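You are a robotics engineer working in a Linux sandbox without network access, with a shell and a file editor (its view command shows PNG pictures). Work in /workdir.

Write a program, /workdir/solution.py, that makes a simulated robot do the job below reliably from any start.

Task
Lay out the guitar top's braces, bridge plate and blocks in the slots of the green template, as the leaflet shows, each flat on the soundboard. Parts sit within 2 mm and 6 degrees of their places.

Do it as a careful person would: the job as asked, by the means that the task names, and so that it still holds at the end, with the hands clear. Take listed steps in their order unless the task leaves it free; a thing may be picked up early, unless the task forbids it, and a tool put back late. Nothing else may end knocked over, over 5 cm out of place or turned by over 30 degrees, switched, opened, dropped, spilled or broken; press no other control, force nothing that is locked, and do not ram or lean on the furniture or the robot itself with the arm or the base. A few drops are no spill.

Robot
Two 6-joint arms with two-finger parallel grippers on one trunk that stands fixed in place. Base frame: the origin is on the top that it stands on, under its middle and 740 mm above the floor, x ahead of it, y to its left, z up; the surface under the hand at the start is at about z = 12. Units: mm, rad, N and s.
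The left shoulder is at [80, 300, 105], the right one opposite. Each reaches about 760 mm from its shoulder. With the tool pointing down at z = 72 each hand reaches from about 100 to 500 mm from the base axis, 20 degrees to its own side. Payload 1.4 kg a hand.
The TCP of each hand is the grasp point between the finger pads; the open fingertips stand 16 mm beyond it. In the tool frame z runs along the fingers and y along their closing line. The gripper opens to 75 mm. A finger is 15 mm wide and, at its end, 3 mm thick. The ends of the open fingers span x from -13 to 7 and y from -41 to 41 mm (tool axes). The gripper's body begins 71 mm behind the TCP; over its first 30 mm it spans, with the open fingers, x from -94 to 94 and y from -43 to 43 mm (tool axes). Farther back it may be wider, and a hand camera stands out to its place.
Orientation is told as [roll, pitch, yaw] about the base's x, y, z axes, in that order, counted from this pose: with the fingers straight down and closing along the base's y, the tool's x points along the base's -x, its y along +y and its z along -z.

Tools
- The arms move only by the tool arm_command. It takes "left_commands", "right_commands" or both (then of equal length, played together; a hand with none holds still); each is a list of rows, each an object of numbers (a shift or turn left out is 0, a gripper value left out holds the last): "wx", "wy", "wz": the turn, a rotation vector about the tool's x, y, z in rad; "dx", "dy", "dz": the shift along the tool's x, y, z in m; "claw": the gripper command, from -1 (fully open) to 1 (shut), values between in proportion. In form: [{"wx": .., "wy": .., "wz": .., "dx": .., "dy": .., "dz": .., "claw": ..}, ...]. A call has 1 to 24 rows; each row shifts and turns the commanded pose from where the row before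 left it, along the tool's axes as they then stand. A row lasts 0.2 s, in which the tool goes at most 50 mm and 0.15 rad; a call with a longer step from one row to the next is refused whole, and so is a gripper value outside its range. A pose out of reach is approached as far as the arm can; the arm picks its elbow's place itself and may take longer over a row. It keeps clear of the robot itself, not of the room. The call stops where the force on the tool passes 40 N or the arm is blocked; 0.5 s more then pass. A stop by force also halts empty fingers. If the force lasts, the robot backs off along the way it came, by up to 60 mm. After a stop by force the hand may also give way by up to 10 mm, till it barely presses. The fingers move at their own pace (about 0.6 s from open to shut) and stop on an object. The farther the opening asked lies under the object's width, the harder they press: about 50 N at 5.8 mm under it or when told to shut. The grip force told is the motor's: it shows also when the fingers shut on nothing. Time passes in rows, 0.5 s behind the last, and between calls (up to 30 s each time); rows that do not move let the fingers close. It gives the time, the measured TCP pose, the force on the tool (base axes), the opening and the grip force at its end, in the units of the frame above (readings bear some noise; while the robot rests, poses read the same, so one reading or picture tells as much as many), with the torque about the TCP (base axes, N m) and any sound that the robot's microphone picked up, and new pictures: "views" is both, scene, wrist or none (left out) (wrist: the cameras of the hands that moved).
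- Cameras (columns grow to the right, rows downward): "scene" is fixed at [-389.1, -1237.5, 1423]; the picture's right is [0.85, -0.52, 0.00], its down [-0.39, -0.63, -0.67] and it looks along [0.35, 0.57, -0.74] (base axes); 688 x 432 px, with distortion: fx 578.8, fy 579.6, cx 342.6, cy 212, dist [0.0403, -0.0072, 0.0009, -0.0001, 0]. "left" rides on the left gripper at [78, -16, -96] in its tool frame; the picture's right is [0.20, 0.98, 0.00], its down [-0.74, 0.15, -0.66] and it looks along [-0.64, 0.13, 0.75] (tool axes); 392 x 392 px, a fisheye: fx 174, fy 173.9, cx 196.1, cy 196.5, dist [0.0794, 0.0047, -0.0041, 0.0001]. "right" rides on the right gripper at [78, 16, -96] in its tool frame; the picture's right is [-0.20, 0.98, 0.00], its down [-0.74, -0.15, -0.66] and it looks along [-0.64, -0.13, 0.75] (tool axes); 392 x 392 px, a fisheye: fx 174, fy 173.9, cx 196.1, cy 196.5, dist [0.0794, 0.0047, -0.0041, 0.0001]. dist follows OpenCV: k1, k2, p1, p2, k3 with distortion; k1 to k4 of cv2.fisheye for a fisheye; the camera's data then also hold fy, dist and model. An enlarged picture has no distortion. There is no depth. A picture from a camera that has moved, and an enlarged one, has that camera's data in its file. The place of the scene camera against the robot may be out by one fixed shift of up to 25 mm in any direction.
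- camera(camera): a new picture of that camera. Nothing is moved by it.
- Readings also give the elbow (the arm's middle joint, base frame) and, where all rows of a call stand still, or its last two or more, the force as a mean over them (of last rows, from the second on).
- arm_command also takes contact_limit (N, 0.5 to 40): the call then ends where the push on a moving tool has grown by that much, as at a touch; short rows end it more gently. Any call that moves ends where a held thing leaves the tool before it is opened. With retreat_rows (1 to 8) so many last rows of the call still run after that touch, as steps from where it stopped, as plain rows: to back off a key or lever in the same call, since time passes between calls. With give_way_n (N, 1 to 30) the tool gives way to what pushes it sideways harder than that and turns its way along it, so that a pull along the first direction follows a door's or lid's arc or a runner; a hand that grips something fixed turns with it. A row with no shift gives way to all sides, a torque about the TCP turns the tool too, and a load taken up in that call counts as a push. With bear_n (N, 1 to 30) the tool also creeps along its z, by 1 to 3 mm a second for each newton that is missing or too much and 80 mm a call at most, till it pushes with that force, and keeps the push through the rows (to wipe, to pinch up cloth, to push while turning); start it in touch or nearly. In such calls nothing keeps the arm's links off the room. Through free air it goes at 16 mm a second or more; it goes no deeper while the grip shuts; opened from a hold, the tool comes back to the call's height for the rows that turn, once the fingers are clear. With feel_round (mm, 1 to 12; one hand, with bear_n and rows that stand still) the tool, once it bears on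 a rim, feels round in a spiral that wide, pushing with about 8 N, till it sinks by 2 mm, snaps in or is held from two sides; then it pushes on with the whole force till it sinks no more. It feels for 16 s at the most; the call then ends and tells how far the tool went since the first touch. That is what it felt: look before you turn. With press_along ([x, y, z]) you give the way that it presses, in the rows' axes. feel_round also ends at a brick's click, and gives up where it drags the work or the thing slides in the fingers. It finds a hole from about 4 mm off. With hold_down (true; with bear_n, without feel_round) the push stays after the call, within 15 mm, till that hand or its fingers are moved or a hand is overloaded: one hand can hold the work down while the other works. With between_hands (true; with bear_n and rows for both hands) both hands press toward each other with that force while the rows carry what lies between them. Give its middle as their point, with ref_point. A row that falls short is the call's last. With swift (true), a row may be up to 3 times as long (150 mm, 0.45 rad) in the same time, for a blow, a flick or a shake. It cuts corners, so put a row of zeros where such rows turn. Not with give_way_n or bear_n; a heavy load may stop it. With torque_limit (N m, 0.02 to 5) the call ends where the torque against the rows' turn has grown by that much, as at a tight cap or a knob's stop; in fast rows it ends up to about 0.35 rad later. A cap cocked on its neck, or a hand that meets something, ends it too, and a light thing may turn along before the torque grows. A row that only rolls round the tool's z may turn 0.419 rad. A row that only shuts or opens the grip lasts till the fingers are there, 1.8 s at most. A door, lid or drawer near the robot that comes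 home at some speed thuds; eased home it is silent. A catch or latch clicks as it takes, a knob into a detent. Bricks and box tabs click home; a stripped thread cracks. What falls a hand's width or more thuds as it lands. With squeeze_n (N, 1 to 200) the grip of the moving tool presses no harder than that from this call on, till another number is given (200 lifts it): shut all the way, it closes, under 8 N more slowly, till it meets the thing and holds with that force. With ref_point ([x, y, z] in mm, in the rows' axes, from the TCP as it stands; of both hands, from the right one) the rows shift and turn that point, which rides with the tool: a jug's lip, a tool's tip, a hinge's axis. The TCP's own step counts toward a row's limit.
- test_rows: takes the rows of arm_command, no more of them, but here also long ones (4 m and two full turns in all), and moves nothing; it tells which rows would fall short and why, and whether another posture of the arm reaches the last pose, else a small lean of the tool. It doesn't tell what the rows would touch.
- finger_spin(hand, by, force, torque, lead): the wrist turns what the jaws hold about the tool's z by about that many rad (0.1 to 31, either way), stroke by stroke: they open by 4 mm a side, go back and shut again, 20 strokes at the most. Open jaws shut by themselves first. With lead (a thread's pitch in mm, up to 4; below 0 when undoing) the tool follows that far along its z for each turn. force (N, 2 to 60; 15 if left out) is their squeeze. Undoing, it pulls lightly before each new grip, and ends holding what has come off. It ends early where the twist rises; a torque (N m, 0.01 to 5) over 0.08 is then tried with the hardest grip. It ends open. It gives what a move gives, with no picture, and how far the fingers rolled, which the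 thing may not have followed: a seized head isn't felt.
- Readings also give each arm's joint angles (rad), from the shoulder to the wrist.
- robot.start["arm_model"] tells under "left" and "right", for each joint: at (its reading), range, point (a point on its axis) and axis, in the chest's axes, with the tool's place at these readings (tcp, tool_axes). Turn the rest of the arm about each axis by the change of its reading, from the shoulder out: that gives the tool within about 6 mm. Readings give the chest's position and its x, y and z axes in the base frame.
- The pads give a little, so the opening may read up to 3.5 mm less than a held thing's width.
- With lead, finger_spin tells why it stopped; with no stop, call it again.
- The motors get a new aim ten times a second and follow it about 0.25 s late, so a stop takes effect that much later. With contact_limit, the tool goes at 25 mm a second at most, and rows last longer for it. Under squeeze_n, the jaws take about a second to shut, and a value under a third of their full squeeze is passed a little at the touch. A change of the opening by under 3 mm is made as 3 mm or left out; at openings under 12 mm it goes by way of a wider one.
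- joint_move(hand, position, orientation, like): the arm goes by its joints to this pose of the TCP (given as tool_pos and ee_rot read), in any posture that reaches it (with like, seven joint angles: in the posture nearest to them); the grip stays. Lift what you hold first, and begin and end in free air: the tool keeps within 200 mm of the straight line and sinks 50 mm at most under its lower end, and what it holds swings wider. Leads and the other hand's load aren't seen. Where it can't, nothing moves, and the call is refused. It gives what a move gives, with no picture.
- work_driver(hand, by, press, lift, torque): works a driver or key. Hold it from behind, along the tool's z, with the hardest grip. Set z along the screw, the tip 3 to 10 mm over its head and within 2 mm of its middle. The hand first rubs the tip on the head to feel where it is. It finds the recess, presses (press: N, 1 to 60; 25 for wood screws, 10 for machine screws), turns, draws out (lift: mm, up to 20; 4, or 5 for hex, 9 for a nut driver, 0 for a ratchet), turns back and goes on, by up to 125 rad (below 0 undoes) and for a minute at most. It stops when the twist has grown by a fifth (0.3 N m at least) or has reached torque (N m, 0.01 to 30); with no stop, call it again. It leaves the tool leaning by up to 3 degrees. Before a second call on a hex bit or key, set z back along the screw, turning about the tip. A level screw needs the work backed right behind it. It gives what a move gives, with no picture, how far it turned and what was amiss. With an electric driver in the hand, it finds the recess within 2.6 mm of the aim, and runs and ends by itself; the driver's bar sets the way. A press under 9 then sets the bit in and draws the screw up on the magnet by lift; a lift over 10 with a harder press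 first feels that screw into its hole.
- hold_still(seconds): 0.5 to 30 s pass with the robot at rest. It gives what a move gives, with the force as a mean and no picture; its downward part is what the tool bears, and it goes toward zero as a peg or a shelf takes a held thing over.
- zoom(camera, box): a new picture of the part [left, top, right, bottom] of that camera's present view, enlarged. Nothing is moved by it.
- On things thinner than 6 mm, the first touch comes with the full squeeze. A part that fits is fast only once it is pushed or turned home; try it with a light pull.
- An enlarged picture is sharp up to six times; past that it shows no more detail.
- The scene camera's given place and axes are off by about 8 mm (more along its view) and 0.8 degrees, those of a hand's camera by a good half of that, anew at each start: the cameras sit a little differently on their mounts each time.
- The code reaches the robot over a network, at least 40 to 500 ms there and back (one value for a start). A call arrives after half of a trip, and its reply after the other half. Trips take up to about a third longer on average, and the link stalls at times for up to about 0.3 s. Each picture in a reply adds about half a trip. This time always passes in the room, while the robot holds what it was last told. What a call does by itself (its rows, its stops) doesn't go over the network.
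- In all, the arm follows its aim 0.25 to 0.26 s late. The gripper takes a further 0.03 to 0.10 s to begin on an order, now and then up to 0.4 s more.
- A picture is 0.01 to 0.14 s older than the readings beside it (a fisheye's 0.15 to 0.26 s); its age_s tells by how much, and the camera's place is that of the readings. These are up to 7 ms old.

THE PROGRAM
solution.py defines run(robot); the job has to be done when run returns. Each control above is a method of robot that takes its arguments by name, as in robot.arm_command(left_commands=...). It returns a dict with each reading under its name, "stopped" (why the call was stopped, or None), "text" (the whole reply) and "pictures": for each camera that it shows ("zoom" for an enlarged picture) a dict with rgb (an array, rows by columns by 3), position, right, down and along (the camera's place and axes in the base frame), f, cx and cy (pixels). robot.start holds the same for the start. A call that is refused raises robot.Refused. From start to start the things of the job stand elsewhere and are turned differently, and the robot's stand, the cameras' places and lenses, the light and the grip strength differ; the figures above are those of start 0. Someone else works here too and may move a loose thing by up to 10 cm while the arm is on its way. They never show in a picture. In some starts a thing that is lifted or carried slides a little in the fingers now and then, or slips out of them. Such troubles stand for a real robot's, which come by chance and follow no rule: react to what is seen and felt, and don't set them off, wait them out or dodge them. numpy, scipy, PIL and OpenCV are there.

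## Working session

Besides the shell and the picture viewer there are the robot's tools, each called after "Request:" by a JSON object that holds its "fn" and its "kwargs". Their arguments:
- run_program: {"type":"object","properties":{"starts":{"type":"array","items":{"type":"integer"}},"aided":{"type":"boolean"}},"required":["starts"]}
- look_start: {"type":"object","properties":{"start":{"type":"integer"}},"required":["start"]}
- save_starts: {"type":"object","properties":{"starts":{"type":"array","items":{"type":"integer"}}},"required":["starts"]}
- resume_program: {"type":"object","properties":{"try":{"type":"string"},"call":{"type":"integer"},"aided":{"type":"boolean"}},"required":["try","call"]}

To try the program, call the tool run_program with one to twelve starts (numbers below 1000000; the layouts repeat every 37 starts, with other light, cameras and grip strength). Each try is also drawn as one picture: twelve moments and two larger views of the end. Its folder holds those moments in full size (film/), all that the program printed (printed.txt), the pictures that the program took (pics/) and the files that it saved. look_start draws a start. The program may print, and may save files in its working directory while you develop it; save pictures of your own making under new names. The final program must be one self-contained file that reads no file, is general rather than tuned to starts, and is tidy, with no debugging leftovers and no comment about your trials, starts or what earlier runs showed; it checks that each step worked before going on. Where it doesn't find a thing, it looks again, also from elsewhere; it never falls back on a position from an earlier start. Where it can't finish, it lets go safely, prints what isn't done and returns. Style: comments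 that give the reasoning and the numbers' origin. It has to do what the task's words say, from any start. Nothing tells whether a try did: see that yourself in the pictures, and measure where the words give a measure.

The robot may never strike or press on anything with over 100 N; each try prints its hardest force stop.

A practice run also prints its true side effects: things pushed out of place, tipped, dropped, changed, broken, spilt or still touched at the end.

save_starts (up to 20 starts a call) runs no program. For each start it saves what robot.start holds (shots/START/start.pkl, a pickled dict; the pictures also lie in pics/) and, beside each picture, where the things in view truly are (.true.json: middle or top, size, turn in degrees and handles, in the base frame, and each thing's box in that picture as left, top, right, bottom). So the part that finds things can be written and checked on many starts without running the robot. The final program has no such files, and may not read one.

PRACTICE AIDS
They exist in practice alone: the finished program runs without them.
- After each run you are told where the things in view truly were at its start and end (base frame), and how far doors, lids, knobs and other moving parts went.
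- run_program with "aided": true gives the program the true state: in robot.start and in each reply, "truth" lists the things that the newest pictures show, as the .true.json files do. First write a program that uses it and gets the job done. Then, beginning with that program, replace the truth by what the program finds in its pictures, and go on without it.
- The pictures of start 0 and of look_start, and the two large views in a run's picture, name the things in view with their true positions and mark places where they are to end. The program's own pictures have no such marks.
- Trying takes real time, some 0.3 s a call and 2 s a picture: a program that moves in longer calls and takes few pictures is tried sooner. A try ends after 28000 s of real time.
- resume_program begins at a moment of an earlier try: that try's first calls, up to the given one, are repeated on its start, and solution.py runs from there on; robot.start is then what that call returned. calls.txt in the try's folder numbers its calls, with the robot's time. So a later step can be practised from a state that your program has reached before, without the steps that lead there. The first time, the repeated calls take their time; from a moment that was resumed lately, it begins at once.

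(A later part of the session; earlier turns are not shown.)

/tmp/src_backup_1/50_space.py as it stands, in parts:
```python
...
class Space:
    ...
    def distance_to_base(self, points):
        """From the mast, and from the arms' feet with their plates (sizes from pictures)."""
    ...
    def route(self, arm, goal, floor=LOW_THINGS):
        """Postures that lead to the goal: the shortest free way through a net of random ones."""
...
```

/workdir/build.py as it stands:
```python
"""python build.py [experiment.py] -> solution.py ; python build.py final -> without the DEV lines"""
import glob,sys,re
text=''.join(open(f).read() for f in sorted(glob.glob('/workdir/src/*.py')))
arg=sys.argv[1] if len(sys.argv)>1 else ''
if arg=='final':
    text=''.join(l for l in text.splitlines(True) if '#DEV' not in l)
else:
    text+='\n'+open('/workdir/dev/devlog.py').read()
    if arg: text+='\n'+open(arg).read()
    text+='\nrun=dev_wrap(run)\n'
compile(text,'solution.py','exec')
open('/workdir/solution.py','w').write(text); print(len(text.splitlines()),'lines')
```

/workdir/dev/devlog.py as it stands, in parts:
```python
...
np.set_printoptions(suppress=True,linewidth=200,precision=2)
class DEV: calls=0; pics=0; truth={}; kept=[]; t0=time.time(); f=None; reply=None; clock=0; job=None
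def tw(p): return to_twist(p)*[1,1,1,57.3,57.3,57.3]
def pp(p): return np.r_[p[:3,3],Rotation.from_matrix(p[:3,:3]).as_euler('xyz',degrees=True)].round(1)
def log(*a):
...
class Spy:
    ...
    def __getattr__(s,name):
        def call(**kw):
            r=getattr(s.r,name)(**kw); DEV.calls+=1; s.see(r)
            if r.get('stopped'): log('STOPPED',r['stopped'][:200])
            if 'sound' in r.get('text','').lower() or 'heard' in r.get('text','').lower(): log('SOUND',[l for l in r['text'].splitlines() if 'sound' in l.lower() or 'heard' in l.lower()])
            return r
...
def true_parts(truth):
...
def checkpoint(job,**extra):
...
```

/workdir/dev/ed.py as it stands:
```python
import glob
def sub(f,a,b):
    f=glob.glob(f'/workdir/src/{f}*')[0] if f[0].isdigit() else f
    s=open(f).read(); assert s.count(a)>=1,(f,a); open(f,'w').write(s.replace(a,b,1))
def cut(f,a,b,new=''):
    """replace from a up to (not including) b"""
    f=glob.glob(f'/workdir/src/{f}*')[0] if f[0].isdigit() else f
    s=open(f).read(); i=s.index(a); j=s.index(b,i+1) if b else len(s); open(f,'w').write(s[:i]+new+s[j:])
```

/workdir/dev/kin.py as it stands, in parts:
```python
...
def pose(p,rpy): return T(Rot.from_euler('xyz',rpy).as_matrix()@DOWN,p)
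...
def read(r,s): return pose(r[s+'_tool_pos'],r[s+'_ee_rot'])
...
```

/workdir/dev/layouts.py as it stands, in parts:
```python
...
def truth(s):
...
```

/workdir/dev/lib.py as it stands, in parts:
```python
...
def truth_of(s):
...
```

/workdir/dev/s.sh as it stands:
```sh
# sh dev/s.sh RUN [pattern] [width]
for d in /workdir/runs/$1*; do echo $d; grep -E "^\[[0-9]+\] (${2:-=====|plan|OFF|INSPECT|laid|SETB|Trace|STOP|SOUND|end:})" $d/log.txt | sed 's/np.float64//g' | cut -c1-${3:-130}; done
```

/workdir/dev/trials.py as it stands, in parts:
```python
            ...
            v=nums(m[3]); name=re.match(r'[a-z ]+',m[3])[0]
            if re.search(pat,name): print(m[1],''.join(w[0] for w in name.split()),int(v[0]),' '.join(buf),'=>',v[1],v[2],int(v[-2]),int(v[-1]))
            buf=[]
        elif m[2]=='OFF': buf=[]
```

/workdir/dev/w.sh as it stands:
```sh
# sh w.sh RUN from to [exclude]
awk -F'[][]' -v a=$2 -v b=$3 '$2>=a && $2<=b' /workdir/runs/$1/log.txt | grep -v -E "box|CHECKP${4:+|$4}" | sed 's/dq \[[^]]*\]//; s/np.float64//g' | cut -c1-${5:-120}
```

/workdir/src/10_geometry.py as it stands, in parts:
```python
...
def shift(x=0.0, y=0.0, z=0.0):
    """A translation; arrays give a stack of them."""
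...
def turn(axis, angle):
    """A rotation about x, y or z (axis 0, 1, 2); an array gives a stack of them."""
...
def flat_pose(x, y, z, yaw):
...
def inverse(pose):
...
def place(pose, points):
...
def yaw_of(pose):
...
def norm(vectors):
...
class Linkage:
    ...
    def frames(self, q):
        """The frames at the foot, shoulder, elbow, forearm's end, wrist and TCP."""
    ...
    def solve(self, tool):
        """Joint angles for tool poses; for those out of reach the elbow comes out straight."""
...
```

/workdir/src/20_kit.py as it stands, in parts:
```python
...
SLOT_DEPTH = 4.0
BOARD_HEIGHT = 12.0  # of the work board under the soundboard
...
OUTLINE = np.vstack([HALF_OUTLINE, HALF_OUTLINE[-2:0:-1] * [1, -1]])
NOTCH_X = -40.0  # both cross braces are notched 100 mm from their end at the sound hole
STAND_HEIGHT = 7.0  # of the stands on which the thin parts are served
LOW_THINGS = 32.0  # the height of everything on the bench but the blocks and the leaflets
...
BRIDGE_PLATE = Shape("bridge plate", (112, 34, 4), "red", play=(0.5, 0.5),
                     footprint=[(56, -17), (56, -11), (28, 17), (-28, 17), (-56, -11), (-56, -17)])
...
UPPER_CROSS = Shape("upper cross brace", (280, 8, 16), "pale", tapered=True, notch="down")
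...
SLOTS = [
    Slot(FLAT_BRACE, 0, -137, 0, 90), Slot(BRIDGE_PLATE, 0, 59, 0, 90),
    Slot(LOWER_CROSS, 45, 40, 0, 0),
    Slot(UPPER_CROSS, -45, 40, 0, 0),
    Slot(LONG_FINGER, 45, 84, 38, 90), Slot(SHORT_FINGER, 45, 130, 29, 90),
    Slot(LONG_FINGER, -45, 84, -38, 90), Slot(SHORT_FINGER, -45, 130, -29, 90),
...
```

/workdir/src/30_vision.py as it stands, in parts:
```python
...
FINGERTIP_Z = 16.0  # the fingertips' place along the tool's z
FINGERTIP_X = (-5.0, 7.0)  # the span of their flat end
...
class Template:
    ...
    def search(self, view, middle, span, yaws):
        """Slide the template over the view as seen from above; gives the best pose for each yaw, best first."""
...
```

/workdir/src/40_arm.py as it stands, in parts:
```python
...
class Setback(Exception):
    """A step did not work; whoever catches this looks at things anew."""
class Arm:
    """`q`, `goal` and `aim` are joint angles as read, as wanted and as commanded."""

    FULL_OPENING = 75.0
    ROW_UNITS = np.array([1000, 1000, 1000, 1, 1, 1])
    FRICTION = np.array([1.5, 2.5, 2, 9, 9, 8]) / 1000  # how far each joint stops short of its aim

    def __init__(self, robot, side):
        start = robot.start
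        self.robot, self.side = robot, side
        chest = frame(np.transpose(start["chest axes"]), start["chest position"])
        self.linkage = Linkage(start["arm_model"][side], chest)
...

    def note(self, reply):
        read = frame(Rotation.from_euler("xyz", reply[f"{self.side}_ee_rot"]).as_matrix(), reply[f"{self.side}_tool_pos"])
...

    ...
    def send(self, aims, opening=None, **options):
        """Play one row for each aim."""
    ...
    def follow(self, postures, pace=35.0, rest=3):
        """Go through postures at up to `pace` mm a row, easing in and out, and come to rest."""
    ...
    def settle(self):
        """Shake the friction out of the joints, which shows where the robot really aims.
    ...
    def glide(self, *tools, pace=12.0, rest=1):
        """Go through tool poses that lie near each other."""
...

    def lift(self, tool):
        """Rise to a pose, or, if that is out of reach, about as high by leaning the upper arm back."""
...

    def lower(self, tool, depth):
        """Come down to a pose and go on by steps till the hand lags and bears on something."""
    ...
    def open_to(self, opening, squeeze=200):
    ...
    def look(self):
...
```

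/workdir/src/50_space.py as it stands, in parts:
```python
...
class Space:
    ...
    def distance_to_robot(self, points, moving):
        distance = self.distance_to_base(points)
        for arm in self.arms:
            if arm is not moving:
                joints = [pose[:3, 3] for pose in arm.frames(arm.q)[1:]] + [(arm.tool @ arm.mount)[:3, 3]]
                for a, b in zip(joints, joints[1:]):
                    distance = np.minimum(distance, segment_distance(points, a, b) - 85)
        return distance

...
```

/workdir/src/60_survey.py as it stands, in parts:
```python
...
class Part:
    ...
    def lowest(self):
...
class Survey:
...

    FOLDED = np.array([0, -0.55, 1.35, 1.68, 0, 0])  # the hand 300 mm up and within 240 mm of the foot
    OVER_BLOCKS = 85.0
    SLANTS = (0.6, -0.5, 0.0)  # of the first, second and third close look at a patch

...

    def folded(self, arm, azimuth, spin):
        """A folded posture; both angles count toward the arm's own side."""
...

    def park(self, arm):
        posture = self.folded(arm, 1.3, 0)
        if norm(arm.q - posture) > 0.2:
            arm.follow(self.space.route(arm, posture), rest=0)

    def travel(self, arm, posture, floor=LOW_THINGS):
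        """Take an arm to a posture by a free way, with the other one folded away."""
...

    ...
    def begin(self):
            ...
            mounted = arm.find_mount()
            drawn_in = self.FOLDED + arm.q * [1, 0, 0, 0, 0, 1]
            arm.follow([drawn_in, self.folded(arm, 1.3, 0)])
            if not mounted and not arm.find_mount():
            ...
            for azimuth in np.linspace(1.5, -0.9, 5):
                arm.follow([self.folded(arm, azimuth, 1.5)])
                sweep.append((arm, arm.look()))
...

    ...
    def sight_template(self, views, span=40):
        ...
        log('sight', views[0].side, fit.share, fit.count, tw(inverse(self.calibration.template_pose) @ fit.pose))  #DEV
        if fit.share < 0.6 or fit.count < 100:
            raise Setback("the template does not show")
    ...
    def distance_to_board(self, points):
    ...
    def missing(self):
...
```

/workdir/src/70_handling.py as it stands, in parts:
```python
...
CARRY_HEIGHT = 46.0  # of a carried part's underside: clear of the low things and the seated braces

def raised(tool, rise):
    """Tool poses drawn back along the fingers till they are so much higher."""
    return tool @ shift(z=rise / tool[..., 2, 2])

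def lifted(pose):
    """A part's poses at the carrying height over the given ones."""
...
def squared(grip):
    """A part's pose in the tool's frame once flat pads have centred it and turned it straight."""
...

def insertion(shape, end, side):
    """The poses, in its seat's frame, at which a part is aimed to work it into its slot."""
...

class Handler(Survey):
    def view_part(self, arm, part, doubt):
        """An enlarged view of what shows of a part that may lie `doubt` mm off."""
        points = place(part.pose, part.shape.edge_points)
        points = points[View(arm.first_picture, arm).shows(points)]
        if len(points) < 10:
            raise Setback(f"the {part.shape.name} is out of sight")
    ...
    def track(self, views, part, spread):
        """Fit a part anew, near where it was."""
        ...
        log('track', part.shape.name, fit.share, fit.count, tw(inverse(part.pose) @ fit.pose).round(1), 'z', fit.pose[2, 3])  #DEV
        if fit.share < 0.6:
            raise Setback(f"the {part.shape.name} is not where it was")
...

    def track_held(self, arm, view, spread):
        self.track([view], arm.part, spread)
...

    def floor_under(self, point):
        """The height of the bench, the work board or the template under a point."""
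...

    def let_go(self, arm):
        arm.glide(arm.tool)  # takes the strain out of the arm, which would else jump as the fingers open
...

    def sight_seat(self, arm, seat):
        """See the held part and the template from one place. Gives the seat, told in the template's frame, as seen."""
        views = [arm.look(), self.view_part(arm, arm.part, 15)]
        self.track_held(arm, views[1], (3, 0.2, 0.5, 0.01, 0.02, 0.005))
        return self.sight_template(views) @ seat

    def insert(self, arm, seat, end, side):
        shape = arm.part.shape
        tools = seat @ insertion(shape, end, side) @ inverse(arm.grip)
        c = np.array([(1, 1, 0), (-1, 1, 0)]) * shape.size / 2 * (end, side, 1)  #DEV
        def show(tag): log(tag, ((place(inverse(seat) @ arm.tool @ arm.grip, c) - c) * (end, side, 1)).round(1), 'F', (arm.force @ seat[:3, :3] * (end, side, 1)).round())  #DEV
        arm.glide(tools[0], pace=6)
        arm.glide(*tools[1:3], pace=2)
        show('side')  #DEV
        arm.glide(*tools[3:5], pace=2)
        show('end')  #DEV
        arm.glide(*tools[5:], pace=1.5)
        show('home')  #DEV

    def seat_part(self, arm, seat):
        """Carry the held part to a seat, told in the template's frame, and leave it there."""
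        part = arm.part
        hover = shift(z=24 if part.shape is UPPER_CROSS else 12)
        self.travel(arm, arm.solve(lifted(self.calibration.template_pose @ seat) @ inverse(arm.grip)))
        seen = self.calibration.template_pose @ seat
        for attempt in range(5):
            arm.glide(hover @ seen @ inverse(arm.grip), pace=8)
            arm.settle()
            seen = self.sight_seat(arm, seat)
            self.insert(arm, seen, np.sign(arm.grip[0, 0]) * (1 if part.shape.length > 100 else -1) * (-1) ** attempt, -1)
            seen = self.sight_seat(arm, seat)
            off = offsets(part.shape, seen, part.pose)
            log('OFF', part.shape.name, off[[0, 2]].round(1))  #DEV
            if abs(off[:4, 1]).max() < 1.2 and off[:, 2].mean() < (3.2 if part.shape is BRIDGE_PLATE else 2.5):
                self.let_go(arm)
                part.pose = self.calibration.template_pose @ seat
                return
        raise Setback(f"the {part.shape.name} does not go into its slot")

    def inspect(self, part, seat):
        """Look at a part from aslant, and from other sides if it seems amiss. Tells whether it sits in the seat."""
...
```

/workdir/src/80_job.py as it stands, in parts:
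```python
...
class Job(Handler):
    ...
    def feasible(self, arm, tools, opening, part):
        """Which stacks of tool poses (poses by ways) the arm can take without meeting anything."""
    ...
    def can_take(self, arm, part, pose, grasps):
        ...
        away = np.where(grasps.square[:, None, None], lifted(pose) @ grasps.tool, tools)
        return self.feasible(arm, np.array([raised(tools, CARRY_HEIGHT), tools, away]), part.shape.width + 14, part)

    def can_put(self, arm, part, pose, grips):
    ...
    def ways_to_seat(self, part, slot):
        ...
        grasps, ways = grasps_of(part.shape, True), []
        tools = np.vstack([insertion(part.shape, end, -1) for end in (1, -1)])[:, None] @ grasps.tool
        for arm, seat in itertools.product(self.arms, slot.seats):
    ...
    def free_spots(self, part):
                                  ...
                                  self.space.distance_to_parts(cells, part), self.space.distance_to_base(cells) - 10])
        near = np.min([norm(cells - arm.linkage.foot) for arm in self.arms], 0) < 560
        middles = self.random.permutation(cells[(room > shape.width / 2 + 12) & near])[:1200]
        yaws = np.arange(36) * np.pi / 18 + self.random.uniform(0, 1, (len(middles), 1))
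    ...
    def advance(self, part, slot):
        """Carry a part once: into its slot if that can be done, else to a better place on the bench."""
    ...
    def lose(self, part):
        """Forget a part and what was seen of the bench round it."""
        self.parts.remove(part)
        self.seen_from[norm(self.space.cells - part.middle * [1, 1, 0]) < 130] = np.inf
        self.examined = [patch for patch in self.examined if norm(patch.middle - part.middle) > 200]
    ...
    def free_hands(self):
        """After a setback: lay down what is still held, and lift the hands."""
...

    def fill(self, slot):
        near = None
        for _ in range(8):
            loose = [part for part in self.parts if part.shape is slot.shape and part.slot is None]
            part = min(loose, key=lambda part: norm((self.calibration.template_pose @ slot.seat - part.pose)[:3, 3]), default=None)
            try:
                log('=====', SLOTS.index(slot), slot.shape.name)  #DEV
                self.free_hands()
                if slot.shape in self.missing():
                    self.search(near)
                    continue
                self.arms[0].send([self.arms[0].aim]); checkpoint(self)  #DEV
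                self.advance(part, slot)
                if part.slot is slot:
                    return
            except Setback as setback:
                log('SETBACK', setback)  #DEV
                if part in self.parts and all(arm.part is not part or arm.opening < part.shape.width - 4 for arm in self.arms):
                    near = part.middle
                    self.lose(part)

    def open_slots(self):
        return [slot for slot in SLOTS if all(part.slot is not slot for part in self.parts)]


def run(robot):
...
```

```bash
cd /workdir; cat > dev/t21.py <<'E'
from lib import *
for name in ('bridge plate','flat brace'):
    out=[]
    for s in range(37):
        for t in truth_of(s):
            if t['name']==name: out.append((s,t['tilt'],*t['foot_top_z'])); break
    print(name,out)
print({t['name'] for s in range(37) for t in truth_of(s)})
E
cd dev; python t21.py; cd ..; sh dev/s.sh 024 "=====|plan|INSPECT|laid|SETB" 90 | awk '!s[substr($0,index($0,"]"))]++' | head -120
```

```text
bridge plate [(0, 0, 8.0, 12.0), (1, 0, 8.0, 12.0), (2, 0, 8.0, 12.0), (3, 0, 8.0, 12.0), (4, 0, 8.0, 12.0), (5, 0, 8.0, 12.0), (6, 0, 8.0, 12.0), (7, 0, 8.0, 12.0), (8, 0, 8.0, 12.0), (9, 0, 8.0, 12.0), (10, 0, 8.0, 12.0), (11, 0, 8.0, 12.0), (12, 0, 8.0, 12.0), (13, 0, 8.0, 12.0), (14, 0, 8.0, 12.0), (15, 0, 8.0, 12.0), (16, 0, 8.0, 12.0), (17, 0, 8.0, 12.0), (18, 0, 8.0, 12.0), (19, 0, 8.0, 12.0), (20, 0, 8.0, 12.0), (21, 0, 8.0, 12.0), (22, 0, 8.0, 12.0), (23, 0, 8.0, 12.0), (24, 0, 8.0, 12.0), (25, 0, 8.0, 12.0), (26, 0, 8.0, 12.0), (27, 0, 8.0, 12.0), (28, 0, 8.0, 12.0), (29, 0, 8.0, 12.0), (30, 0, 8.0, 12.0), (31, 0, 8.0, 12.0), (32, 0, 8.0, 12.0), (33, 0, 8.0, 12.0), (34, 0, 8.0, 12.0), (35, 0, 8.0, 12.0), (36, 0, 8.0, 12.0)]
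flat brace [(0, 4, 0.0, 17.0), (1, 0, 0.0, 7.0), (2, 5, 0.0, 19.0), (3, 0, 0.0, 7.0), (4, 42, 0.0, 14.0), (5, 0, 0.0, 7.0), (6, 4, 0.0, 16.0), (7, 0, 0.0, 7.0), (8, 0, 0.0, 7.0), (9, 0, 0.0, 7.0), (10, 0, 8.0, 15.0), (11, 0, 0.0, 7.0), (12, 0, 0.0, 7.0), (13, 0, 0.0, 7.0), (14, 41, 0.0, 14.0), (15, 0, 0.0, 7.0), (16, 0, 0.0, 7.0), (17, 2, 0.0, 8.0), (18, 0, 0.0, 7.0), (19, 4, 0.0, 17.0), (20, 5, 0.0, 20.0), (21, 0, 0.0, 7.0), (22, 4, 0.0, 16.0), (23, 0, 0.0, 7.0), (24, 0, 0.0, 7.0), (25, 0, 0.0, 7.0), (26, 0, 0.0, 7.0), (27, 0, 0.0, 7.0), (28, 4, 0.0, 17.0), (29, 39, 0.0, 14.0), (30, 4, 0.0, 16.0), (31, 0, 8.0, 15.0), (32, 43, 0.0, 14.0), (33, 0, 0.0, 7.0), (34, 6, 0.0, 20.0), (35, 0, 0.0, 7.0), (36, 0, 8.0, 15.0)]
{'pickup cover', 'end block', 'long tone bar', 'short finger brace', 'neck block', 'bridge plate', 'lower cross brace', 'transverse bar', 'pole piece', 'long finger brace', 'leaflet', 'flat brace', 'upper cross brace', 'maple spacer', 'short tone bar'}
/workdir/runs/024_start0
[118] ===== 0 flat brace
[119] plan relay flat brace inf 3.13 left False 0.0 [220. 110. 0. 0. 0. 9.9]
[122] plan relay flat brace inf 3.19 left False 0.0 [240. 100. 0. 0. 0. -153.1]
[124] plan relay flat brace inf 3.12 left False 0.0 [260. 120. 0. 0. 0. -148.8]
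[148] laid True [-0.6 -0.5 5.3 0.1 0.2 -0. ]
[155] plan direct flat brace 0.16 left [-14.3 -0. 22.3 180. 8. -0. ]
[170] SETBACK the flat brace is not where it was
[182] laid True [0. 0.8 -2.3 0.1 0.4 0. ]
[243] SETBACK the left arm does not reach that far
[251] laid True [0.4 -0.2 0.6 -0.2 -0.1 -0.2]
[329] INSPECT flat brace [0.3 0.3 1. ]
[329] ===== 1 bridge plate
[330] plan relay bridge plate inf 3.24 right False 0.02 [300. -620. 0. 0. 0. 30.5]
[347] SETBACK the fingers missed the bridge plate
[356] plan relay bridge plate inf 3.25 right False 0.02 [320. -650. 0. 0. 0. -124.1]
[381] laid True [0.6 -1.6 2.2 -0.2 0.1 0.2]
[388] plan direct bridge plate 0.0 right [1. 0. 18. 180. 0. 180.]
[497] SETBACK the bridge plate does not go into its slot
[505] laid True [-0.6 1.1 1.4 -0.1 -0. -0.1]
[626] laid True [0.4 1.2 0.7 -0. 0. 0.2]
[704] INSPECT bridge plate [0.1 0.2 1.2]
[704] ===== 2 lower cross brace
[705] plan direct lower cross brace 0.29 right [-21. 0. 22.5 180. 0. 180. ]
[779] INSPECT lower cross brace [0.4 0.6 1.5]
[779] ===== 3 upper cross brace
[780] plan relay upper cross brace inf 3.77 right True 0.17 [230. -680. 0. 0. 0. 26.8]
[805] laid True [-2.3 -0.2 0.8 -0.1 0.6 0. ]
[812] plan direct upper cross brace 0.17 right [-11.1 -0. 21.5 180. -10. -0. ]
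[922] SETBACK the upper cross brace does not go into its slot
[935] laid True [4.9 -1.8 -4.8 -0.2 -1.1 -0.2]
[1041] INSPECT upper cross brace [0.5 0.6 6.4]
[1044] INSPECT upper cross brace [0.8 0.8 6.8]
[1047] INSPECT upper cross brace [0.9 0.7 6.9]
[1166] laid True [5.7 -1.7 -2.9 -0.4 -1.4 -0.2]
[1242] INSPECT upper cross brace [0.8 0.4 7.9]
[1245] INSPECT upper cross brace [1.1 0.5 8.1]
[1248] INSPECT upper cross brace [1.2 0.2 7.9]
[1366] laid True [3.3 -2.6 -1.9 -0.2 -0.9 -0.2]
[1486] laid True [4.7 -0.9 -2.2 -0. -1.1 -0.1]
[1595] ===== 4 long finger brace
[1606] laid True [5.9 -1.4 -1.8 -0.2 -1.5 -0.1]
[1610] plan direct long finger brace 0.0 right [1. 0. 22. 180. 0. 180.]
[1718] SETBACK the long finger brace does not go into its slot
[1726] laid True [0.2 -0.8 -0.1 -0.1 -0.1 -0.4]
[1756] SETBACK the long finger brace is not where it was
[1765] laid True [-0.5 -0.2 -0.6 -0.3 -0. -0.2]
[1769] plan relay long finger brace inf 3.78 right False 0.98 [110. 120. 0. 0. 0. -9.]
[1797] laid True [-0.2 0.7 -1. 0.2 0. -0.1]
[1804] plan direct long finger brace 0.0 right [1. -0. 22. 180. 0. -0.]
[1903] laid True [-0.2 -0.8 -0.6 -0.1 0. -0.2]
[1990] INSPECT long finger brace [0.3 0.2 0.5]
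[1990] ===== 5 short finger brace
[1991] plan direct short finger brace 0.09 right [2.2 -0. 22.9 180. 10. -0. ]
[2017] SETBACK the short finger brace is not where it was
[2026] laid True [-2.1 1.3 -0.1 0.1 0.1 -0.2]
[2064] laid True [0.1 -0.9 -1. 0. 0.1 -0.2]
[2102] laid True [-0.2 -0.4 -0.3 0.1 -0.2 -0.2]
[2142] laid True [-0.6 0. -0.9 -0.1 0.2 -0. ]
[2182] laid True [0.3 -0.2 -1.5 -0.1 0.2 -0.1]
[2221] laid True [1.2 -0.1 -0.9 -0.2 0.1 -0. ]
[2263] laid True [-0.7 -0.8 -1.4 -0.1 -0.2 0. ]
[2292] ===== 6 long finger brace
[2302] laid True [-0.2 -0.6 -1.2 0.1 0.3 0. ]
[2380] INSPECT long finger brace [0.2 0.3 0.3]
[2380] ===== 7 short finger brace
[2381] plan direct short finger brace 0.0 right [1. -0. 22. 180. 0. -0.]
[2456] INSPECT short finger brace [0.8 0.8 1.2]
[2456] ===== 8 long tone bar
[2457] plan direct long tone bar 0.0 right [1. -0. 22.5 180. 0. -0. ]
[2530] INSPECT long tone bar [0.2 0.2 0.6]
[2530] ===== 9 short tone bar
[2531] plan direct short tone bar 0.0 right [1. 0. 22.5 180. 0. 180. ]
[2627] INSPECT short tone bar [0.4 0.1 0.3]
[2627] ===== 10 transverse bar
[2628] plan direct transverse bar 0.02 right [1.6 0. 23. 180. -5. 180. ]
[2638] SETBACK the fingers missed the transverse bar
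[2647] plan direct transverse bar 0.0 right [1. -0. 22.5 180. 0. -0. ]
[2669] plan direct transverse bar 0.0 right [1. 0. 22.5 180. 0. 180. ]
[2675] SETBACK the transverse bar is not where it was
[2708] ===== 11 neck block
[2709] plan direct neck block 0.82 right [19. 0. 47.2 180. -30. 180. ]
[2778] INSPECT neck block [0.3 0.2 0.3]
[2778] ===== 12 end block
[2779] plan relay end block inf 3.58 left True 0.09 [220. 20. 0. 0. 0. 17.3]
[2800] laid True [-0.5 -1.6 2.1 -0.2 -0.1 -0. ]
[2804] plan relay end block inf 103.07 left True 0.0 [220. 20. 0. 0. 0. 171.2]
[2806] plan relay end block inf 4.54 left True 0.09 [400. 70. 0. 0. 0. 108.]
[2824] laid True [0.2 2.1 1.5 0.5 0.1 0.1]
[2828] plan relay end block inf 3.48 left True 0.0 [170. 80. 0. 0. 0. 113.5]
[2847] laid True [-0.1 0.8 1.2 -0.1 -0.1 0. ]
[2851] plan relay end block inf 4.02 left True 0.02 [370. 50. 0. 0. 0. 113.]
[2870] laid True [-1.3 -1.1 1.2 -0.3 -0. -0. ]
[2874] plan relay end block inf 3.38 left True 0.0 [190. 10. 0. 0. 0. -141.5]
[2893] laid True [0.4 1.6 1.1 0.3 -0.2 0.1]
[2897] plan relay end block inf 4.67 left True 0.57 [470. 20. 0. 0. 0. 15.5]
[2919] laid True [0.8 -0.7 1.1 -0.3 -0.5 -0.1]
[2923] plan relay end block inf 3.9 left True 0.57 [170. 30. 0. 0. 0. -124.]
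[2942] laid True [0.1 1.1 1.6 0.5 -0.1 0.1]
[2946] plan relay end block inf 4.18 left True 0.21 [420. 40. 0. 0. 0. -89.]
[2966] laid True [1.4 1.2 1.1 0.4 -0.2 -0.4]
/workdir/runs/024_start7
[138] plan relay flat brace inf 3.19 right False 0.0 [340. 40. 0. 0. 0. -48.3]
[165] laid True [-1.8 0. 0.8 0.2 0.2 -0.1]
[172] plan direct flat brace 0.0 right [1. 0. 19.2 180. 0. 180. ]
[282] SETBACK the flat brace does not go into its slot
[291] laid True [-1.1 1.3 0.4 0.6 0.3 -0.2]
[308] SETBACK the right arm was stopped: stopped in row 3 (right hand): the held thing lef
[319] plan relay flat brace inf 3.98 left False 1.06 [450. -40. 0. 0. 0. 152.7]
[345] laid True [0. -0.5 0.8 -0.3 0.3 0. ]
[352] plan relay flat brace inf 103.34 left False 0.62 [450. -50. 0. 0. 0. 147.4]
[431] INSPECT flat brace [0.6 0.3 0.7]
[432] plan relay bridge plate inf 3.75 right False 0.54 [180. -640. 0. 0. 0. 42.3]
[455] laid True [0.6 2. 1.7 0.1 0. 0.1]
[498] SETBACK the bridge plate is not where it was
[506] laid True [1.4 3.1 0.6 0.1 -0.1 -0. ]
[544] laid True [-1.2 -0. 0.6 0.1 0.2 0.1]
[662] laid True [-0.2 0.3 2.5 0.1 0.4 -0.4]
[699] laid True [0.3 0. 1.2 0.1 0.1 -0.1]
[739] laid True [-0.9 -0.3 0.7 -0.3 0.1 -0.3]
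```

```bash
cd /workdir; grep -E "track (bridge|flat)" runs/024_start0/log.txt | sed 's/np.float64//g' | awk -F'[][]' '$2<150 || ($2>330 && $2<381)' | cut -c1-120; grep -E "track (bridge|flat)" runs/024_start7/log.txt | head -3 | cut -c1-100; cat dev/tr.py; cat dev/mont.py
```

```text
[130] track flat brace 1.0 64 [-1. -1. -0.4 0. 0.2 -0.6] z 5.61
[132] track flat brace 1.0 70 [-1.4 -0.8 -0.5 0. 0. -0.4] z 5.19
[142] track flat brace 1.0 38 [-0.1 0.6 1.1 -1.7 -0.4 -0.4] z 51.67
[337] track bridge plate 1.0 73 [0.3 -2. 2.2 0. 0.4 0. ] z 10.39
[339] track bridge plate 1.0 73 [-0.6 1.8 0.2 0. -0. -0.1] z 10.57
[362] track bridge plate 1.0 73 [2.4 -1.2 1.5 0.1 0.2 0.4] z 8.93
[364] track bridge plate 1.0 73 [0.1 0.3 0.9 0. 0.1 0.2] z 9.85
[374] track bridge plate 1.0 47 [-2.1 0.1 -0. -0.1 0.2 0. ] z 56.98
[148] track flat brace 1.0 70 [0.5 -0.4 0.5 0. -0.2 0.2] z 0.8
[150] track flat brace 1.0 70 [-0.1 0.5 -0.4 0. -0. 0.2] z 0.42
[158] track flat brace 1.0 40 [-0.3 -0.1 -0.8 -0.1 0.7 -0.1] z 45.49
from lib import *
# python tr.py run call call ... : tracked fits
ims=[]
for a in sys.argv[1:]:
    if not a.isdigit(): run=a; continue
    K=kept(run,lambda t,n:t=='track' and n==int(a))
    if K:
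        _,n,v,sh,p0,f,sol=K[-1]; ims.append(show_fit(Silhouette(sh,sol),v,f.pose,1,1))
    else: ims.append(cv2.imread(glob.glob(f'/workdir/runs/{run}/my/{int(a):03d}_*')[0]))
mont(ims,min(4,len(ims)),'../view/a.png')
import cv2, numpy as np, sys
def mont(ims, cols, out=None, scale=1, labels=None):
    h=max(i.shape[0] for i in ims); w=max(i.shape[1] for i in ims)
    rows=(len(ims)+cols-1)//cols
    M=np.zeros((rows*h,cols*w,3),np.uint8)
    for k,i in enumerate(ims):
        i=i.copy()
        if i.ndim==2: i=cv2.cvtColor(i,cv2.COLOR_GRAY2BGR)
        if labels: cv2.putText(i,str(labels[k]),(4,18),0,0.6,(0,255,255),2)
        M[(k//cols)*h:(k//cols)*h+i.shape[0],(k%cols)*w:(k%cols)*w+i.shape[1]]=i
    if scale!=1: M=cv2.resize(M,None,fx=scale,fy=scale,interpolation=cv2.INTER_AREA if scale<1 else cv2.INTER_CUBIC)
    if out: cv2.imwrite(out,M)
    return M
if __name__=='__main__':
    out=sys.argv[1]; cols=int(sys.argv[2]); sc=float(sys.argv[3]); fs=sys.argv[4:]
    mont([cv2.imread(f) for f in fs],cols,out,sc,[ '/'.join(f.split('/')[-3:]).replace('pics/','').replace('.png','') for f in fs])
```

```bash
cd /workdir/dev; rm -f ../view/a.png; python tr.py 024_start0 130 142 362 374
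```

```text
(no output)
```

View /workdir/view/a.png

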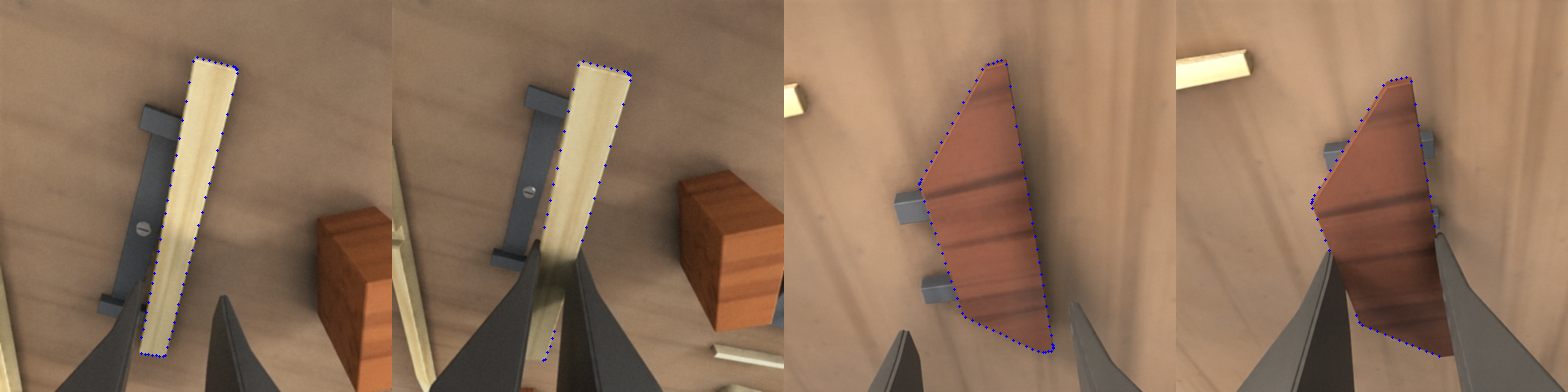

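```bash
cd /workdir; for s in 0 7; do grep -E "floor at" runs/024_start$s/log.txt | awk '{printf "%s:%.1f/%.1f ", $1,$4,$4+$6}'; echo; echo; done; sh dev/w.sh 024_start0 2628 2640; sh dev/w.sh 024_start0 2457 2475
```

```text
[138]:-2.4/2.8 [166]:0.6/1.4 [197]:0.5/1.5 [264]:0.8/2.6 [399]:0.3/1.4 [520]:-0.1/0.8 [641]:-0.6/0.2 [716]:-0.1/0.4 [793]:-0.7/1.3 [824]:0.7/1.8 [948]:3.1/1.4 [1058]:0.3/19.3 [1179]:2.5/1.3 [1259]:0.6/20.0 [1379]:1.2/1.1 [1498]:2.5/1.5 [1621]:-0.6/0.7 [1741]:-0.2/0.5 [1784]:-0.2/0.6 [1816]:-1.4/1.4 [1917]:1.0/0.1 [2002]:-0.6/1.0 [2040]:0.2/0.3 [2078]:0.6/0.7 [2117]:-0.2/0.0 [2157]:-0.3/-0.1 [2197]:-0.2/0.2 [2236]:-0.5/-0.2 [2277]:-0.2/0.4 [2317]:-0.2/-0.0 [2392]:-0.5/-0.3 [2467]:0.4/1.1 [2543]:-2.1/1.4 [2636]:9.6/10.5 [2655]:12.3/13.0 [2695]:12.1/13.3 

[154]:1.0/1.4 [183]:0.3/1.1 [305]:0.8/1.4 [334]:0.4/2.0 [367]:-0.1/0.3 [473]:0.2/1.1 [520]:0.4/1.4 [558]:-0.1/1.2 [676]:-0.4/1.3 [714]:-0.9/0.5 [753]:0.2/1.6 [776]:0.8/1.5 [854]:0.1/1.6 [956]:0.9/20.8 [1089]:2.3/1.9 [1182]:0.3/19.3 [1301]:1.2/1.7 [1430]:-0.8/-0.8 [1460]:-0.1/0.9 [1534]:0.0/1.0 [1573]:-0.7/0.4 [1612]:-0.7/1.0 [1653]:0.2/1.8 [1682]:-0.8/0.7 [1721]:-0.6/0.8 [1763]:-0.4/0.8 [1804]:-0.6/1.0 [1848]:-1.1/-0.8 [1925]:-0.8/0.5 [2048]:0.1/1.4 [2098]:-0.5/1.4 [2190]:2.1/19.9 [2271]:-1.6/-0.2 [2363]:0.3/17.6 [2485]:0.0/1.3 [2561]:-1.4/0.3 [2637]:-0.3/1.4 

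[2628] plan direct transverse bar 0.02 right [1.6 0. 23. 180. -5. 180. ]
[2631] settle [0.79 0.12 0.31 0.05 0.08 0.07]
[2632] track transverse bar 0.99 74 [-2.5 1.7 -0.2 0.1 -0.2 0.3] z 1.08
[2633] glide off [-0.3 0.1 1. ]  F [-0.05 -0.59 2.09]
[2634] track transverse bar 0.97 75 [0. -0.2 -0.2 0. -0. -0. ] z 0.92
[2635] glide off [-0.6 -0.3 6.1]  F [-0.2 -0.9 15.7]
[2636] glide off [-1.4 0.4 7.6]  F [-1.3 -0.9 19. ]
[2636] floor at 9.56 part 0.92
[2637] glide off [-2.2 -1.2 -1. ]  F [0.2 0. -1.8]
[2638] shut 0.0 [3.1 -2. -2.2 -0.1 0.2 0. ] 38.6
[2638] SETBACK the fingers missed the transverse bar
[2638] ===== 10 transverse bar
[2639] glide off [-1.6 -0. -0.5]  F [3. 3.5 0.5]
[2457] plan direct long tone bar 0.0 right [1. -0. 22.5 180. 0. -0. ]
[2460] settle [-0.14 0.09 -0.58 -0.08 0.01 0.16]
[2461] track long tone bar 0.97 68 [1.3 0.7 0.1 -0. 0. 0.3] z 0.65
[2462] glide off [1.6 -1.4 0.3]  F [0.02 0.48 1.95]
[2463] track long tone bar 0.97 62 [-0.1 -0.2 0.1 0. 0. 0.1] z 0.7
[2464] glide off [1.2 -0.2 0.7]  F [-0.7 -0.1 1.1]
[2465] glide off [1.7 -0.2 -1.1]  F [-0.7 0.9 2.6]
[2466] glide off [1.3 -0.7 -0. ]  F [-3.5 3.2 5.5]
[2467] glide off [1.3 -0.3 1.4]  F [3.1 -2.3 10.8]
[2467] floor at 0.4 part 0.7
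[2468] glide off [-0.3 0.2 -1.3]  F [0.6 0. -3.3]
[2469] shut 6.1 [0.4 0.7 0.7 -0.2 0.1 -0.2] 50.1
[2471] track long tone bar 1.0 41 [0.1 0.2 0.1 -0. -0.3 0.5] z 43.92
[2473] glide off [1.6 0.3 -1.3]  F [-1.3 -1.2 1.6]
[2474] settle [-0.59 -0.7 -0.18 0.12 0.09 -0.23]
```

```bash
cd /workdir; cp -r src /tmp/src_024; cat > /tmp/p1.py <<'E'
from ed import *
sub('20','STAND_HEIGHT = 7.0','STAND_HEIGHT = 8.0')
# --- arm
sub('40','''    def lift(self, tool):''','''    def reach(self, tool):
        """Glide to a pose, and make up for what is left till the height is right to half a mm."""
        aim = tool
        for _ in range(5):
            self.glide(aim)
            off = (self.tool - tool)[2, 3]
            if abs(off) < 0.5:
                break
            aim = shift(z=-0.6 * off) @ aim

    def lift(self, tool):''')
sub('40','''    def note(self, reply):''','''    def folded(self, azimuth=1.3, spin=0.0):
        """A folded posture, by default the one out of the other arm's way. Angles count toward its own side."""
        return self.FOLDED + np.sign(self.linkage.foot[1]) * np.array([azimuth, 0, 0, 0, 0, spin])

    def note(self, reply):''')
sub('40','''    ROW_UNITS =''','''    FOLDED = np.array([0, -0.55, 1.35, 1.68, 0, 0])  # the hand 300 mm up and within 240 mm of the foot
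    ROW_UNITS =''')
sub('50','''        distance = self.distance_to_base(points)
        for arm''','''        """From the base and from the other arm, which is always folded away first."""
        distance = self.distance_to_base(points)
        for arm''')
sub('50','''                joints = [pose[:3, 3] for pose in arm.frames(arm.q)[1:]] + [(arm.tool @ arm.mount)[:3, 3]]
''','''                links = arm.frames(arm.folded())[1:]
                joints = [pose[:3, 3] for pose in (*links, links[-1] @ arm.mount)]
''')
sub('60','''    FOLDED = np.array([0, -0.55, 1.35, 1.68, 0, 0])  # the hand 300 mm up and within 240 mm of the foot
''','')
cut('60','    def folded(self','    def travel(','''    def park(self, arm):
        if norm(arm.q - arm.folded()) > 0.2:
            arm.follow(self.space.route(arm, arm.folded()), rest=0)

''')
sub('60','self.FOLDED + arm.q','arm.FOLDED + arm.q')
sub('60','drawn_in, self.folded(arm, 1.3, 0)','drawn_in, arm.folded()')
sub('60','self.folded(arm, azimuth, 1.5)','arm.folded(azimuth, 1.5)')
sub('60','self.folded(arm, 1.3, 0)','arm.folded()')
sub('60','fit.count < 100','fit.count < 50')
# --- handling
cut('70','def insertion(','class Handler','''def tipped(shape, end, side, x=0.0, y=0.0, z=0.0, roll=1.0, pitch=1.0):
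    """Poses of a part, in its seat's frame, with the corner at one end and side (1 or -1) lowest.

    That corner lies x and y toward its walls and z higher than when seated. Roll and pitch count
    in full tilts: at these the corner hangs 2 mm under its neighbour, and the part's first 30 mm
    alone dip into the slot.
    """
    corner = shift(end * shape.length / 2, side * shape.width / 2)
    tilt = turn(1, end * pitch * FULL_PITCH) @ turn(0, -side * roll * min(0.28, 2 / shape.width))
    return corner @ shift(end * x, side * y, z) @ tilt @ inverse(corner)


def insertion(shape, end, side, lever):
    """The poses at which a part, held `lever` mm from its leading end, is aimed to work it into its slot.

    The slot has half a mm of play and the arm errs by two. So the lowest corner is dipped in well
    away from the walls, and pushed against the side wall and then the end wall; the soft joints take
    up what is aimed too far (0.4 N for each mm). From there the part is let down flat and rocked.
    """
    dip = 1 + lever / 30  # a long part pivots between the pads, so it can be aimed deeper
    rim = SLOT_DEPTH - 2  # the corner's height while the other side lies on the rim
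    level = (dip - 1) / lever / FULL_PITCH
    return tipped(shape, end, side, *np.transpose([
        (-3, -2, 7, 1, 1), (-3, -2, rim - 0.7 * dip, 1, 1), (-3, 8, rim - 1.2 * dip, 1, 1),
        (-3, 1, -dip, 0.5, 1), (7, 1, -dip, 0.3, 1), (3, 0.5, -dip - 1, 0.3, level),
        (1, -3, -1.5, -0.3, 0), (0, 3, -1.5, 0.3, 0), (0, 0, -3, 0, 0)]))


''')
sub('70','''

def raised(''','''FULL_PITCH = 0.14  # of a part as it enters its slot


def raised(''')
cut('70','    def floor_under(','    def let_go(','''    def floor_under(self, point, margin=0.0):
        """The height of the bench, or of the work board or template if the point is within `margin` mm of it."""
        template = self.calibration.template_pose
        if cv2.pointPolygonTest(OUTLINE.astype(np.float32), place(inverse(template), point)[:2].tolist(), True) > -margin:
            return template[2, 3]
        return BOARD_HEIGHT if self.distance_to_board(point) < margin else 0.0

    def feel_floor(self, arm, part, grasp):
        """Touch what lies under the fingertips, since pictures tell heights poorly. Gives the pose to shut them in."""
        shape, tool = part.shape, part.pose @ grasp.tool
        underside = place(part.pose, place(grasp.tool, (0, 0, FINGERTIP_Z)) * [1, 0, 0])
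        served = shape.thin and not part.laid  # on or against its stand, whose rails may lie under a finger
        fingertips = place(tool, [(0, y * grasp.opening / 2, FINGERTIP_Z) for y in (-1, 1)])
        floors = [self.floor_under(tip, margin) for tip in fingertips for margin in (-3, 9)] + [STAND_HEIGHT] * served
        on_bench = shift(z=-underside[2] - grasp.tips) @ tool
        if underside[2] > max(floors) + 6 or not arm.lower(shift(z=max(floors) + 4) @ on_bench, np.ptp(floors) + 9):
            return tool
        felt = (arm.tool - on_bench)[2, 3] + 0.3  # the hand bends by that much at a touch
        error = np.clip(felt - min(floors, key=lambda floor: abs(felt - floor)), -2, 3)
        log('floor at', felt, 'part', underside[2], floors)  #DEV
        known = not served and self.floor_under(underside) == 0
        part.pose = shift(z=error - known * underside[2]) @ part.pose
        level = error + (not known) * underside[2]
        if level + shape.height - felt < 2:
            self.snags.append(underside)
            raise Setback(f"something lies under the fingers beside the {shape.name}")
        return shift(z=max(level + grasp.tips - 4 * served, felt + 0.6)) @ on_bench

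    def pick(self, arm, part, grasp):
        shape = part.shape
        arm.open_to(grasp.opening)
        self.travel(arm, arm.solve(raised(part.pose @ grasp.tool, CARRY_HEIGHT)))
        arm.settle()
        self.track([self.view_part(arm, part, 12)], part, (5, 5, 1.5, 0.01, 0.01, 0.03))
        arm.glide(raised(part.pose @ grasp.tool, shape.height - grasp.tips + 3), rest=3)
        self.track([self.view_part(arm, part, 6)], part, (1, 1, 1, 0.005, 0.005, 0.02))
        tool = part.pose @ grasp.tool if shape.height > LOW_THINGS else self.feel_floor(arm, part, grasp)
        arm.reach(tool)
        arm.open_to(0)
        log('shut', arm.opening, tw(inverse(tool) @ arm.tool).round(1), DEV.reply[arm.side + '_grip_force'])  #DEV
        if not -3.6 < arm.opening - shape.width < (1.5 if grasp.square else 6):
            self.snags.append(tool[:3, 3])
            raise Setback(f"the fingers missed the {shape.name}")
        arm.part, arm.grip = part, squared(inverse(arm.tool) @ part.pose) if grasp.square else grasp.grip
        part.laid = False
        arm.lift(lifted(arm.tool @ arm.grip) @ inverse(arm.grip) if grasp.square else raised(arm.tool, CARRY_HEIGHT))
        self.track_held(arm, self.view_part(arm, part, 10), None if grasp.square else (5, 1, 2, 0.2, 0.1, 0.05))

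''')
cut('70','    def track_held(','    def floor_under(','''    def track_held(self, arm, view, spread=None):
        """See how the part lies in the hand. Unless told otherwise, it can only have slid along the pads."""
        self.track([view], arm.part, spread or (3, 0.3, 0.4, 0.02, 0.02, 0.05 if arm.part.shape.thin else 0.01))
        arm.grip = inverse(arm.tool) @ arm.part.pose

''')
sub('70','fit.share < 0.6:','fit.share < 0.5:')
cut('70','    def sight_seat(','    def inspect(','''    def sight_seat(self, arm, seat):
        """See the held part and the template from one place. Gives the seat, told in the template's frame, as seen."""
        views = [arm.look(), self.view_part(arm, arm.part, 15)]
        self.track_held(arm, views[1])
        return self.sight_template(views) @ seat

    def insert(self, arm, seat, end, side):
        """Work the held part into a seat, told in the base frame, with one corner first."""
        part, shape = arm.part, arm.part.shape
        # Set down askew on the rims first: that lays it level in the hand and tells its height.
        if shape is not UPPER_CROSS and arm.lower(seat @ shift(-3 * end, -2 * side, SLOT_DEPTH + 3) @ inverse(arm.grip), 7):
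            rest = inverse(seat) @ part.pose
            held = place(rest, inverse(arm.grip)[:3, 3] * [1, 0, 0])
            log('rim at', held[2], pp(rest))  #DEV
            if abs(held[2] - SLOT_DEPTH) < 3:
                arm.grip = inverse(arm.tool) @ seat @ flat_pose(*rest[:2, 3], SLOT_DEPTH - 0.3, yaw_of(rest))
        tools = seat @ insertion(shape, end, side, shape.length / 2 - end * inverse(arm.grip)[0, 3]) @ inverse(arm.grip)
        c = np.array([(1, 1, 0), (-1, 1, 0)]) * shape.size / 2 * (end, side, 1)  #DEV
        def show(tag): log(tag, ((place(inverse(seat) @ arm.tool @ arm.grip, c) - c) * (end, side, 1)).round(1), 'F', (arm.force @ seat[:3, :3] * (end, side, 1)).round())  #DEV
        arm.glide(tools[0], pace=6)
        arm.glide(*tools[1:3], pace=2)
        show('side')  #DEV
        arm.glide(*tools[3:5], pace=2)
        show('end')  #DEV
        arm.glide(*tools[5:], pace=1.5)
        show('home')  #DEV

    def off_seat(self, arm, seat):
        """How far the held part lies off a seat, told in the template's frame, at the place where it is held."""
        seen = self.sight_template([arm.look()]) @ seat
        held = inverse(arm.grip)[:3, 3] * [1, 0, 0]
        off = place(inverse(seen) @ arm.part.pose, held) - held
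        # A thin part cannot go all the way in while it is held: the fingertips meet the template.
        tips = place(inverse(seen) @ arm.tool, [(x, 0, FINGERTIP_Z) for x in FINGERTIP_X])[:, 2].min() - SLOT_DEPTH
        log('OFF', arm.part.shape.name, off.round(1), tips)  #DEV
        return np.r_[abs(off[:2]), min(off[2], tips)]

    def seat_part(self, arm, seat):
        """Carry the held part to a seat, told in the template's frame, and leave it there."""
        part, seen = arm.part, self.calibration.template_pose @ seat
        hover = shift(z=24 if part.shape is UPPER_CROSS else 12)
        self.travel(arm, arm.solve(lifted(seen) @ inverse(arm.grip)))
        # The end on the camera's side leads first, since it is seen best.
        for attempt, (end, side) in enumerate(((1, -1), (1, 1), (1, -1), (-1, -1), (1, 1))):
            arm.glide(hover @ seen @ inverse(arm.grip), pace=8)
            arm.settle()
            seen = self.sight_seat(arm, seat)
            self.insert(arm, seen, end * np.sign(arm.grip[0, 0]), -1 if part.shape is BRIDGE_PLATE else side)
            if (self.off_seat(arm, seat) < np.array([2.2, 1, 1.3]) + 0.15 * attempt).all():
                self.let_go(arm)
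                part.pose = self.calibration.template_pose @ seat
                return
        raise Setback(f"the {part.shape.name} does not go into its slot")

''')
sub('70','''class Handler(Survey):
''','''class Handler(Survey):
    def __init__(self, robot):
        super().__init__(robot)
        self.snags = []  # places where a grasp has failed

''')
# --- job
sub('80','''np.vstack([insertion(part.shape, end, -1) for end in (1, -1)])[:, None]''','''np.array([tipped(part.shape, end, side, 4, 4) for end in (1, -1) for side in (1, -1)])[:, None]''')
sub('80','''        return self.feasible(arm, np.array([raised(tools, CARRY_HEIGHT), tools, away]), part.shape.width + 14, part)
''','''        good = self.feasible(arm, np.array([raised(tools, CARRY_HEIGHT), tools, away]), part.shape.width + 14, part)
        failures = (norm(tools[:, None, :2, 3] - np.reshape(self.snags, (-1, 3))[:, :2]) < 14).sum(1)
        return good & (failures == failures[good].min(initial=99))
''')
sub('80','''        near = np.min([norm(cells - arm.linkage.foot) for arm in self.arms], 0) < 560
''','''        reach = np.min([norm(cells - arm.linkage.foot) for arm in self.arms], 0)
        near = (170 < reach) & (reach < 560) & (norm(cells) > 175)  # the robot keeps a hand off its own body
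''')
sub('80','''        self.seen_from[norm(''','''        self.bare &= part.shape.distance(place(inverse(part.pose), self.space.cells)) > 30
        self.seen_from[norm(''')
cut('80','    def fill(self','    def open_slots','''    def fill(self, slot):
        near, setbacks = None, 0
        for _ in range(12):
            loose = [part for part in self.parts if part.shape is slot.shape and part.slot is None]
            part = min(loose, key=lambda part: norm((self.calibration.template_pose @ slot.seat - part.pose)[:3, 3]), default=None)
            try:
                log('=====', SLOTS.index(slot), slot.shape.name)  #DEV
                self.free_hands()
                if slot.shape in self.missing():
                    self.search(near)
                    continue
                self.arms[0].send([self.arms[0].aim]); checkpoint(self)  #DEV
                self.advance(part, slot)
                if part.slot is slot:
                    return
            except Setback as setback:
                log('SETBACK', setback)  #DEV
                if part in self.parts and all(arm.part is not part or arm.opening < part.shape.width - 4 for arm in self.arms):
                    near = part.middle
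                    self.lose(part)
                setbacks += 1
                if setbacks > 1:
                    return

''')
sub('dev/devlog.py','''            r=getattr(s.r,name)(**kw)''','''            if time.time()-DEV.t0>DEV.limit or os.path.exists('/workdir/STOP'): raise RuntimeError('real time is up')
            r=getattr(s.r,name)(**kw)''')
sub('dev/devlog.py','class DEV: calls=0;','class DEV: limit=2700; calls=0;')
E
PYTHONPATH=dev python /tmp/p1.py
cat > dev/e10.py <<'E'
_seat_part=Handler.seat_part
def truth_near(part):
    p=min((p for p in true_parts(getattr(DEV,'last_truth',[])) if p.shape is part.shape),key=lambda p:norm(p.middle-part.middle),default=None)
    return p and (p.truth['tilt'],p.truth['foot_top_z'][0]-15,p.truth['foot_top_z'][1]-15-part.shape.height)
def trial_seat(self,arm,seat):
    part=arm.part; hover=shift(z=24 if part.shape is UPPER_CROSS else 12)
    seen=self.calibration.template_pose@seat
    self.travel(arm,arm.solve(lifted(seen)@inverse(arm.grip)))
    for e,s in ((1,-1),(1,1),(-1,-1)) if not hasattr(part,'tried') else ():
        part.tried=1
        arm.glide(hover@seen@inverse(arm.grip),pace=8); arm.settle(); seen=self.sight_seat(arm,seat)
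        self.insert(arm,seen,np.sign(arm.grip[0,0])*e,-1 if part.shape is BRIDGE_PLATE else s); off=self.off_seat(arm,seat)
        log('TRIAL',part.shape.name,e,off.round(1),truth_near(part))
    arm.glide(hover@seen@inverse(arm.grip),pace=8)
    _seat_part(self,arm,seat)
Handler.seat_part=trial_seat
E
python - <<'E'
s=open('/workdir/dev/trials.py').read()
s=s.replace("'=>',v[1],v[2],int","'=>',v[1],v[2],v[3],int").replace("        elif m[2]=='OFF': buf=[]\n","        elif m[2]=='settle': buf=[]\n        elif m[2]=='rim': buf.append('r%.1f'%nums(m[3])[0])\n")
open('/workdir/dev/trials.py','w').write(s)
E
python build.py dev/e10.py
```

```text
1994 lines
```

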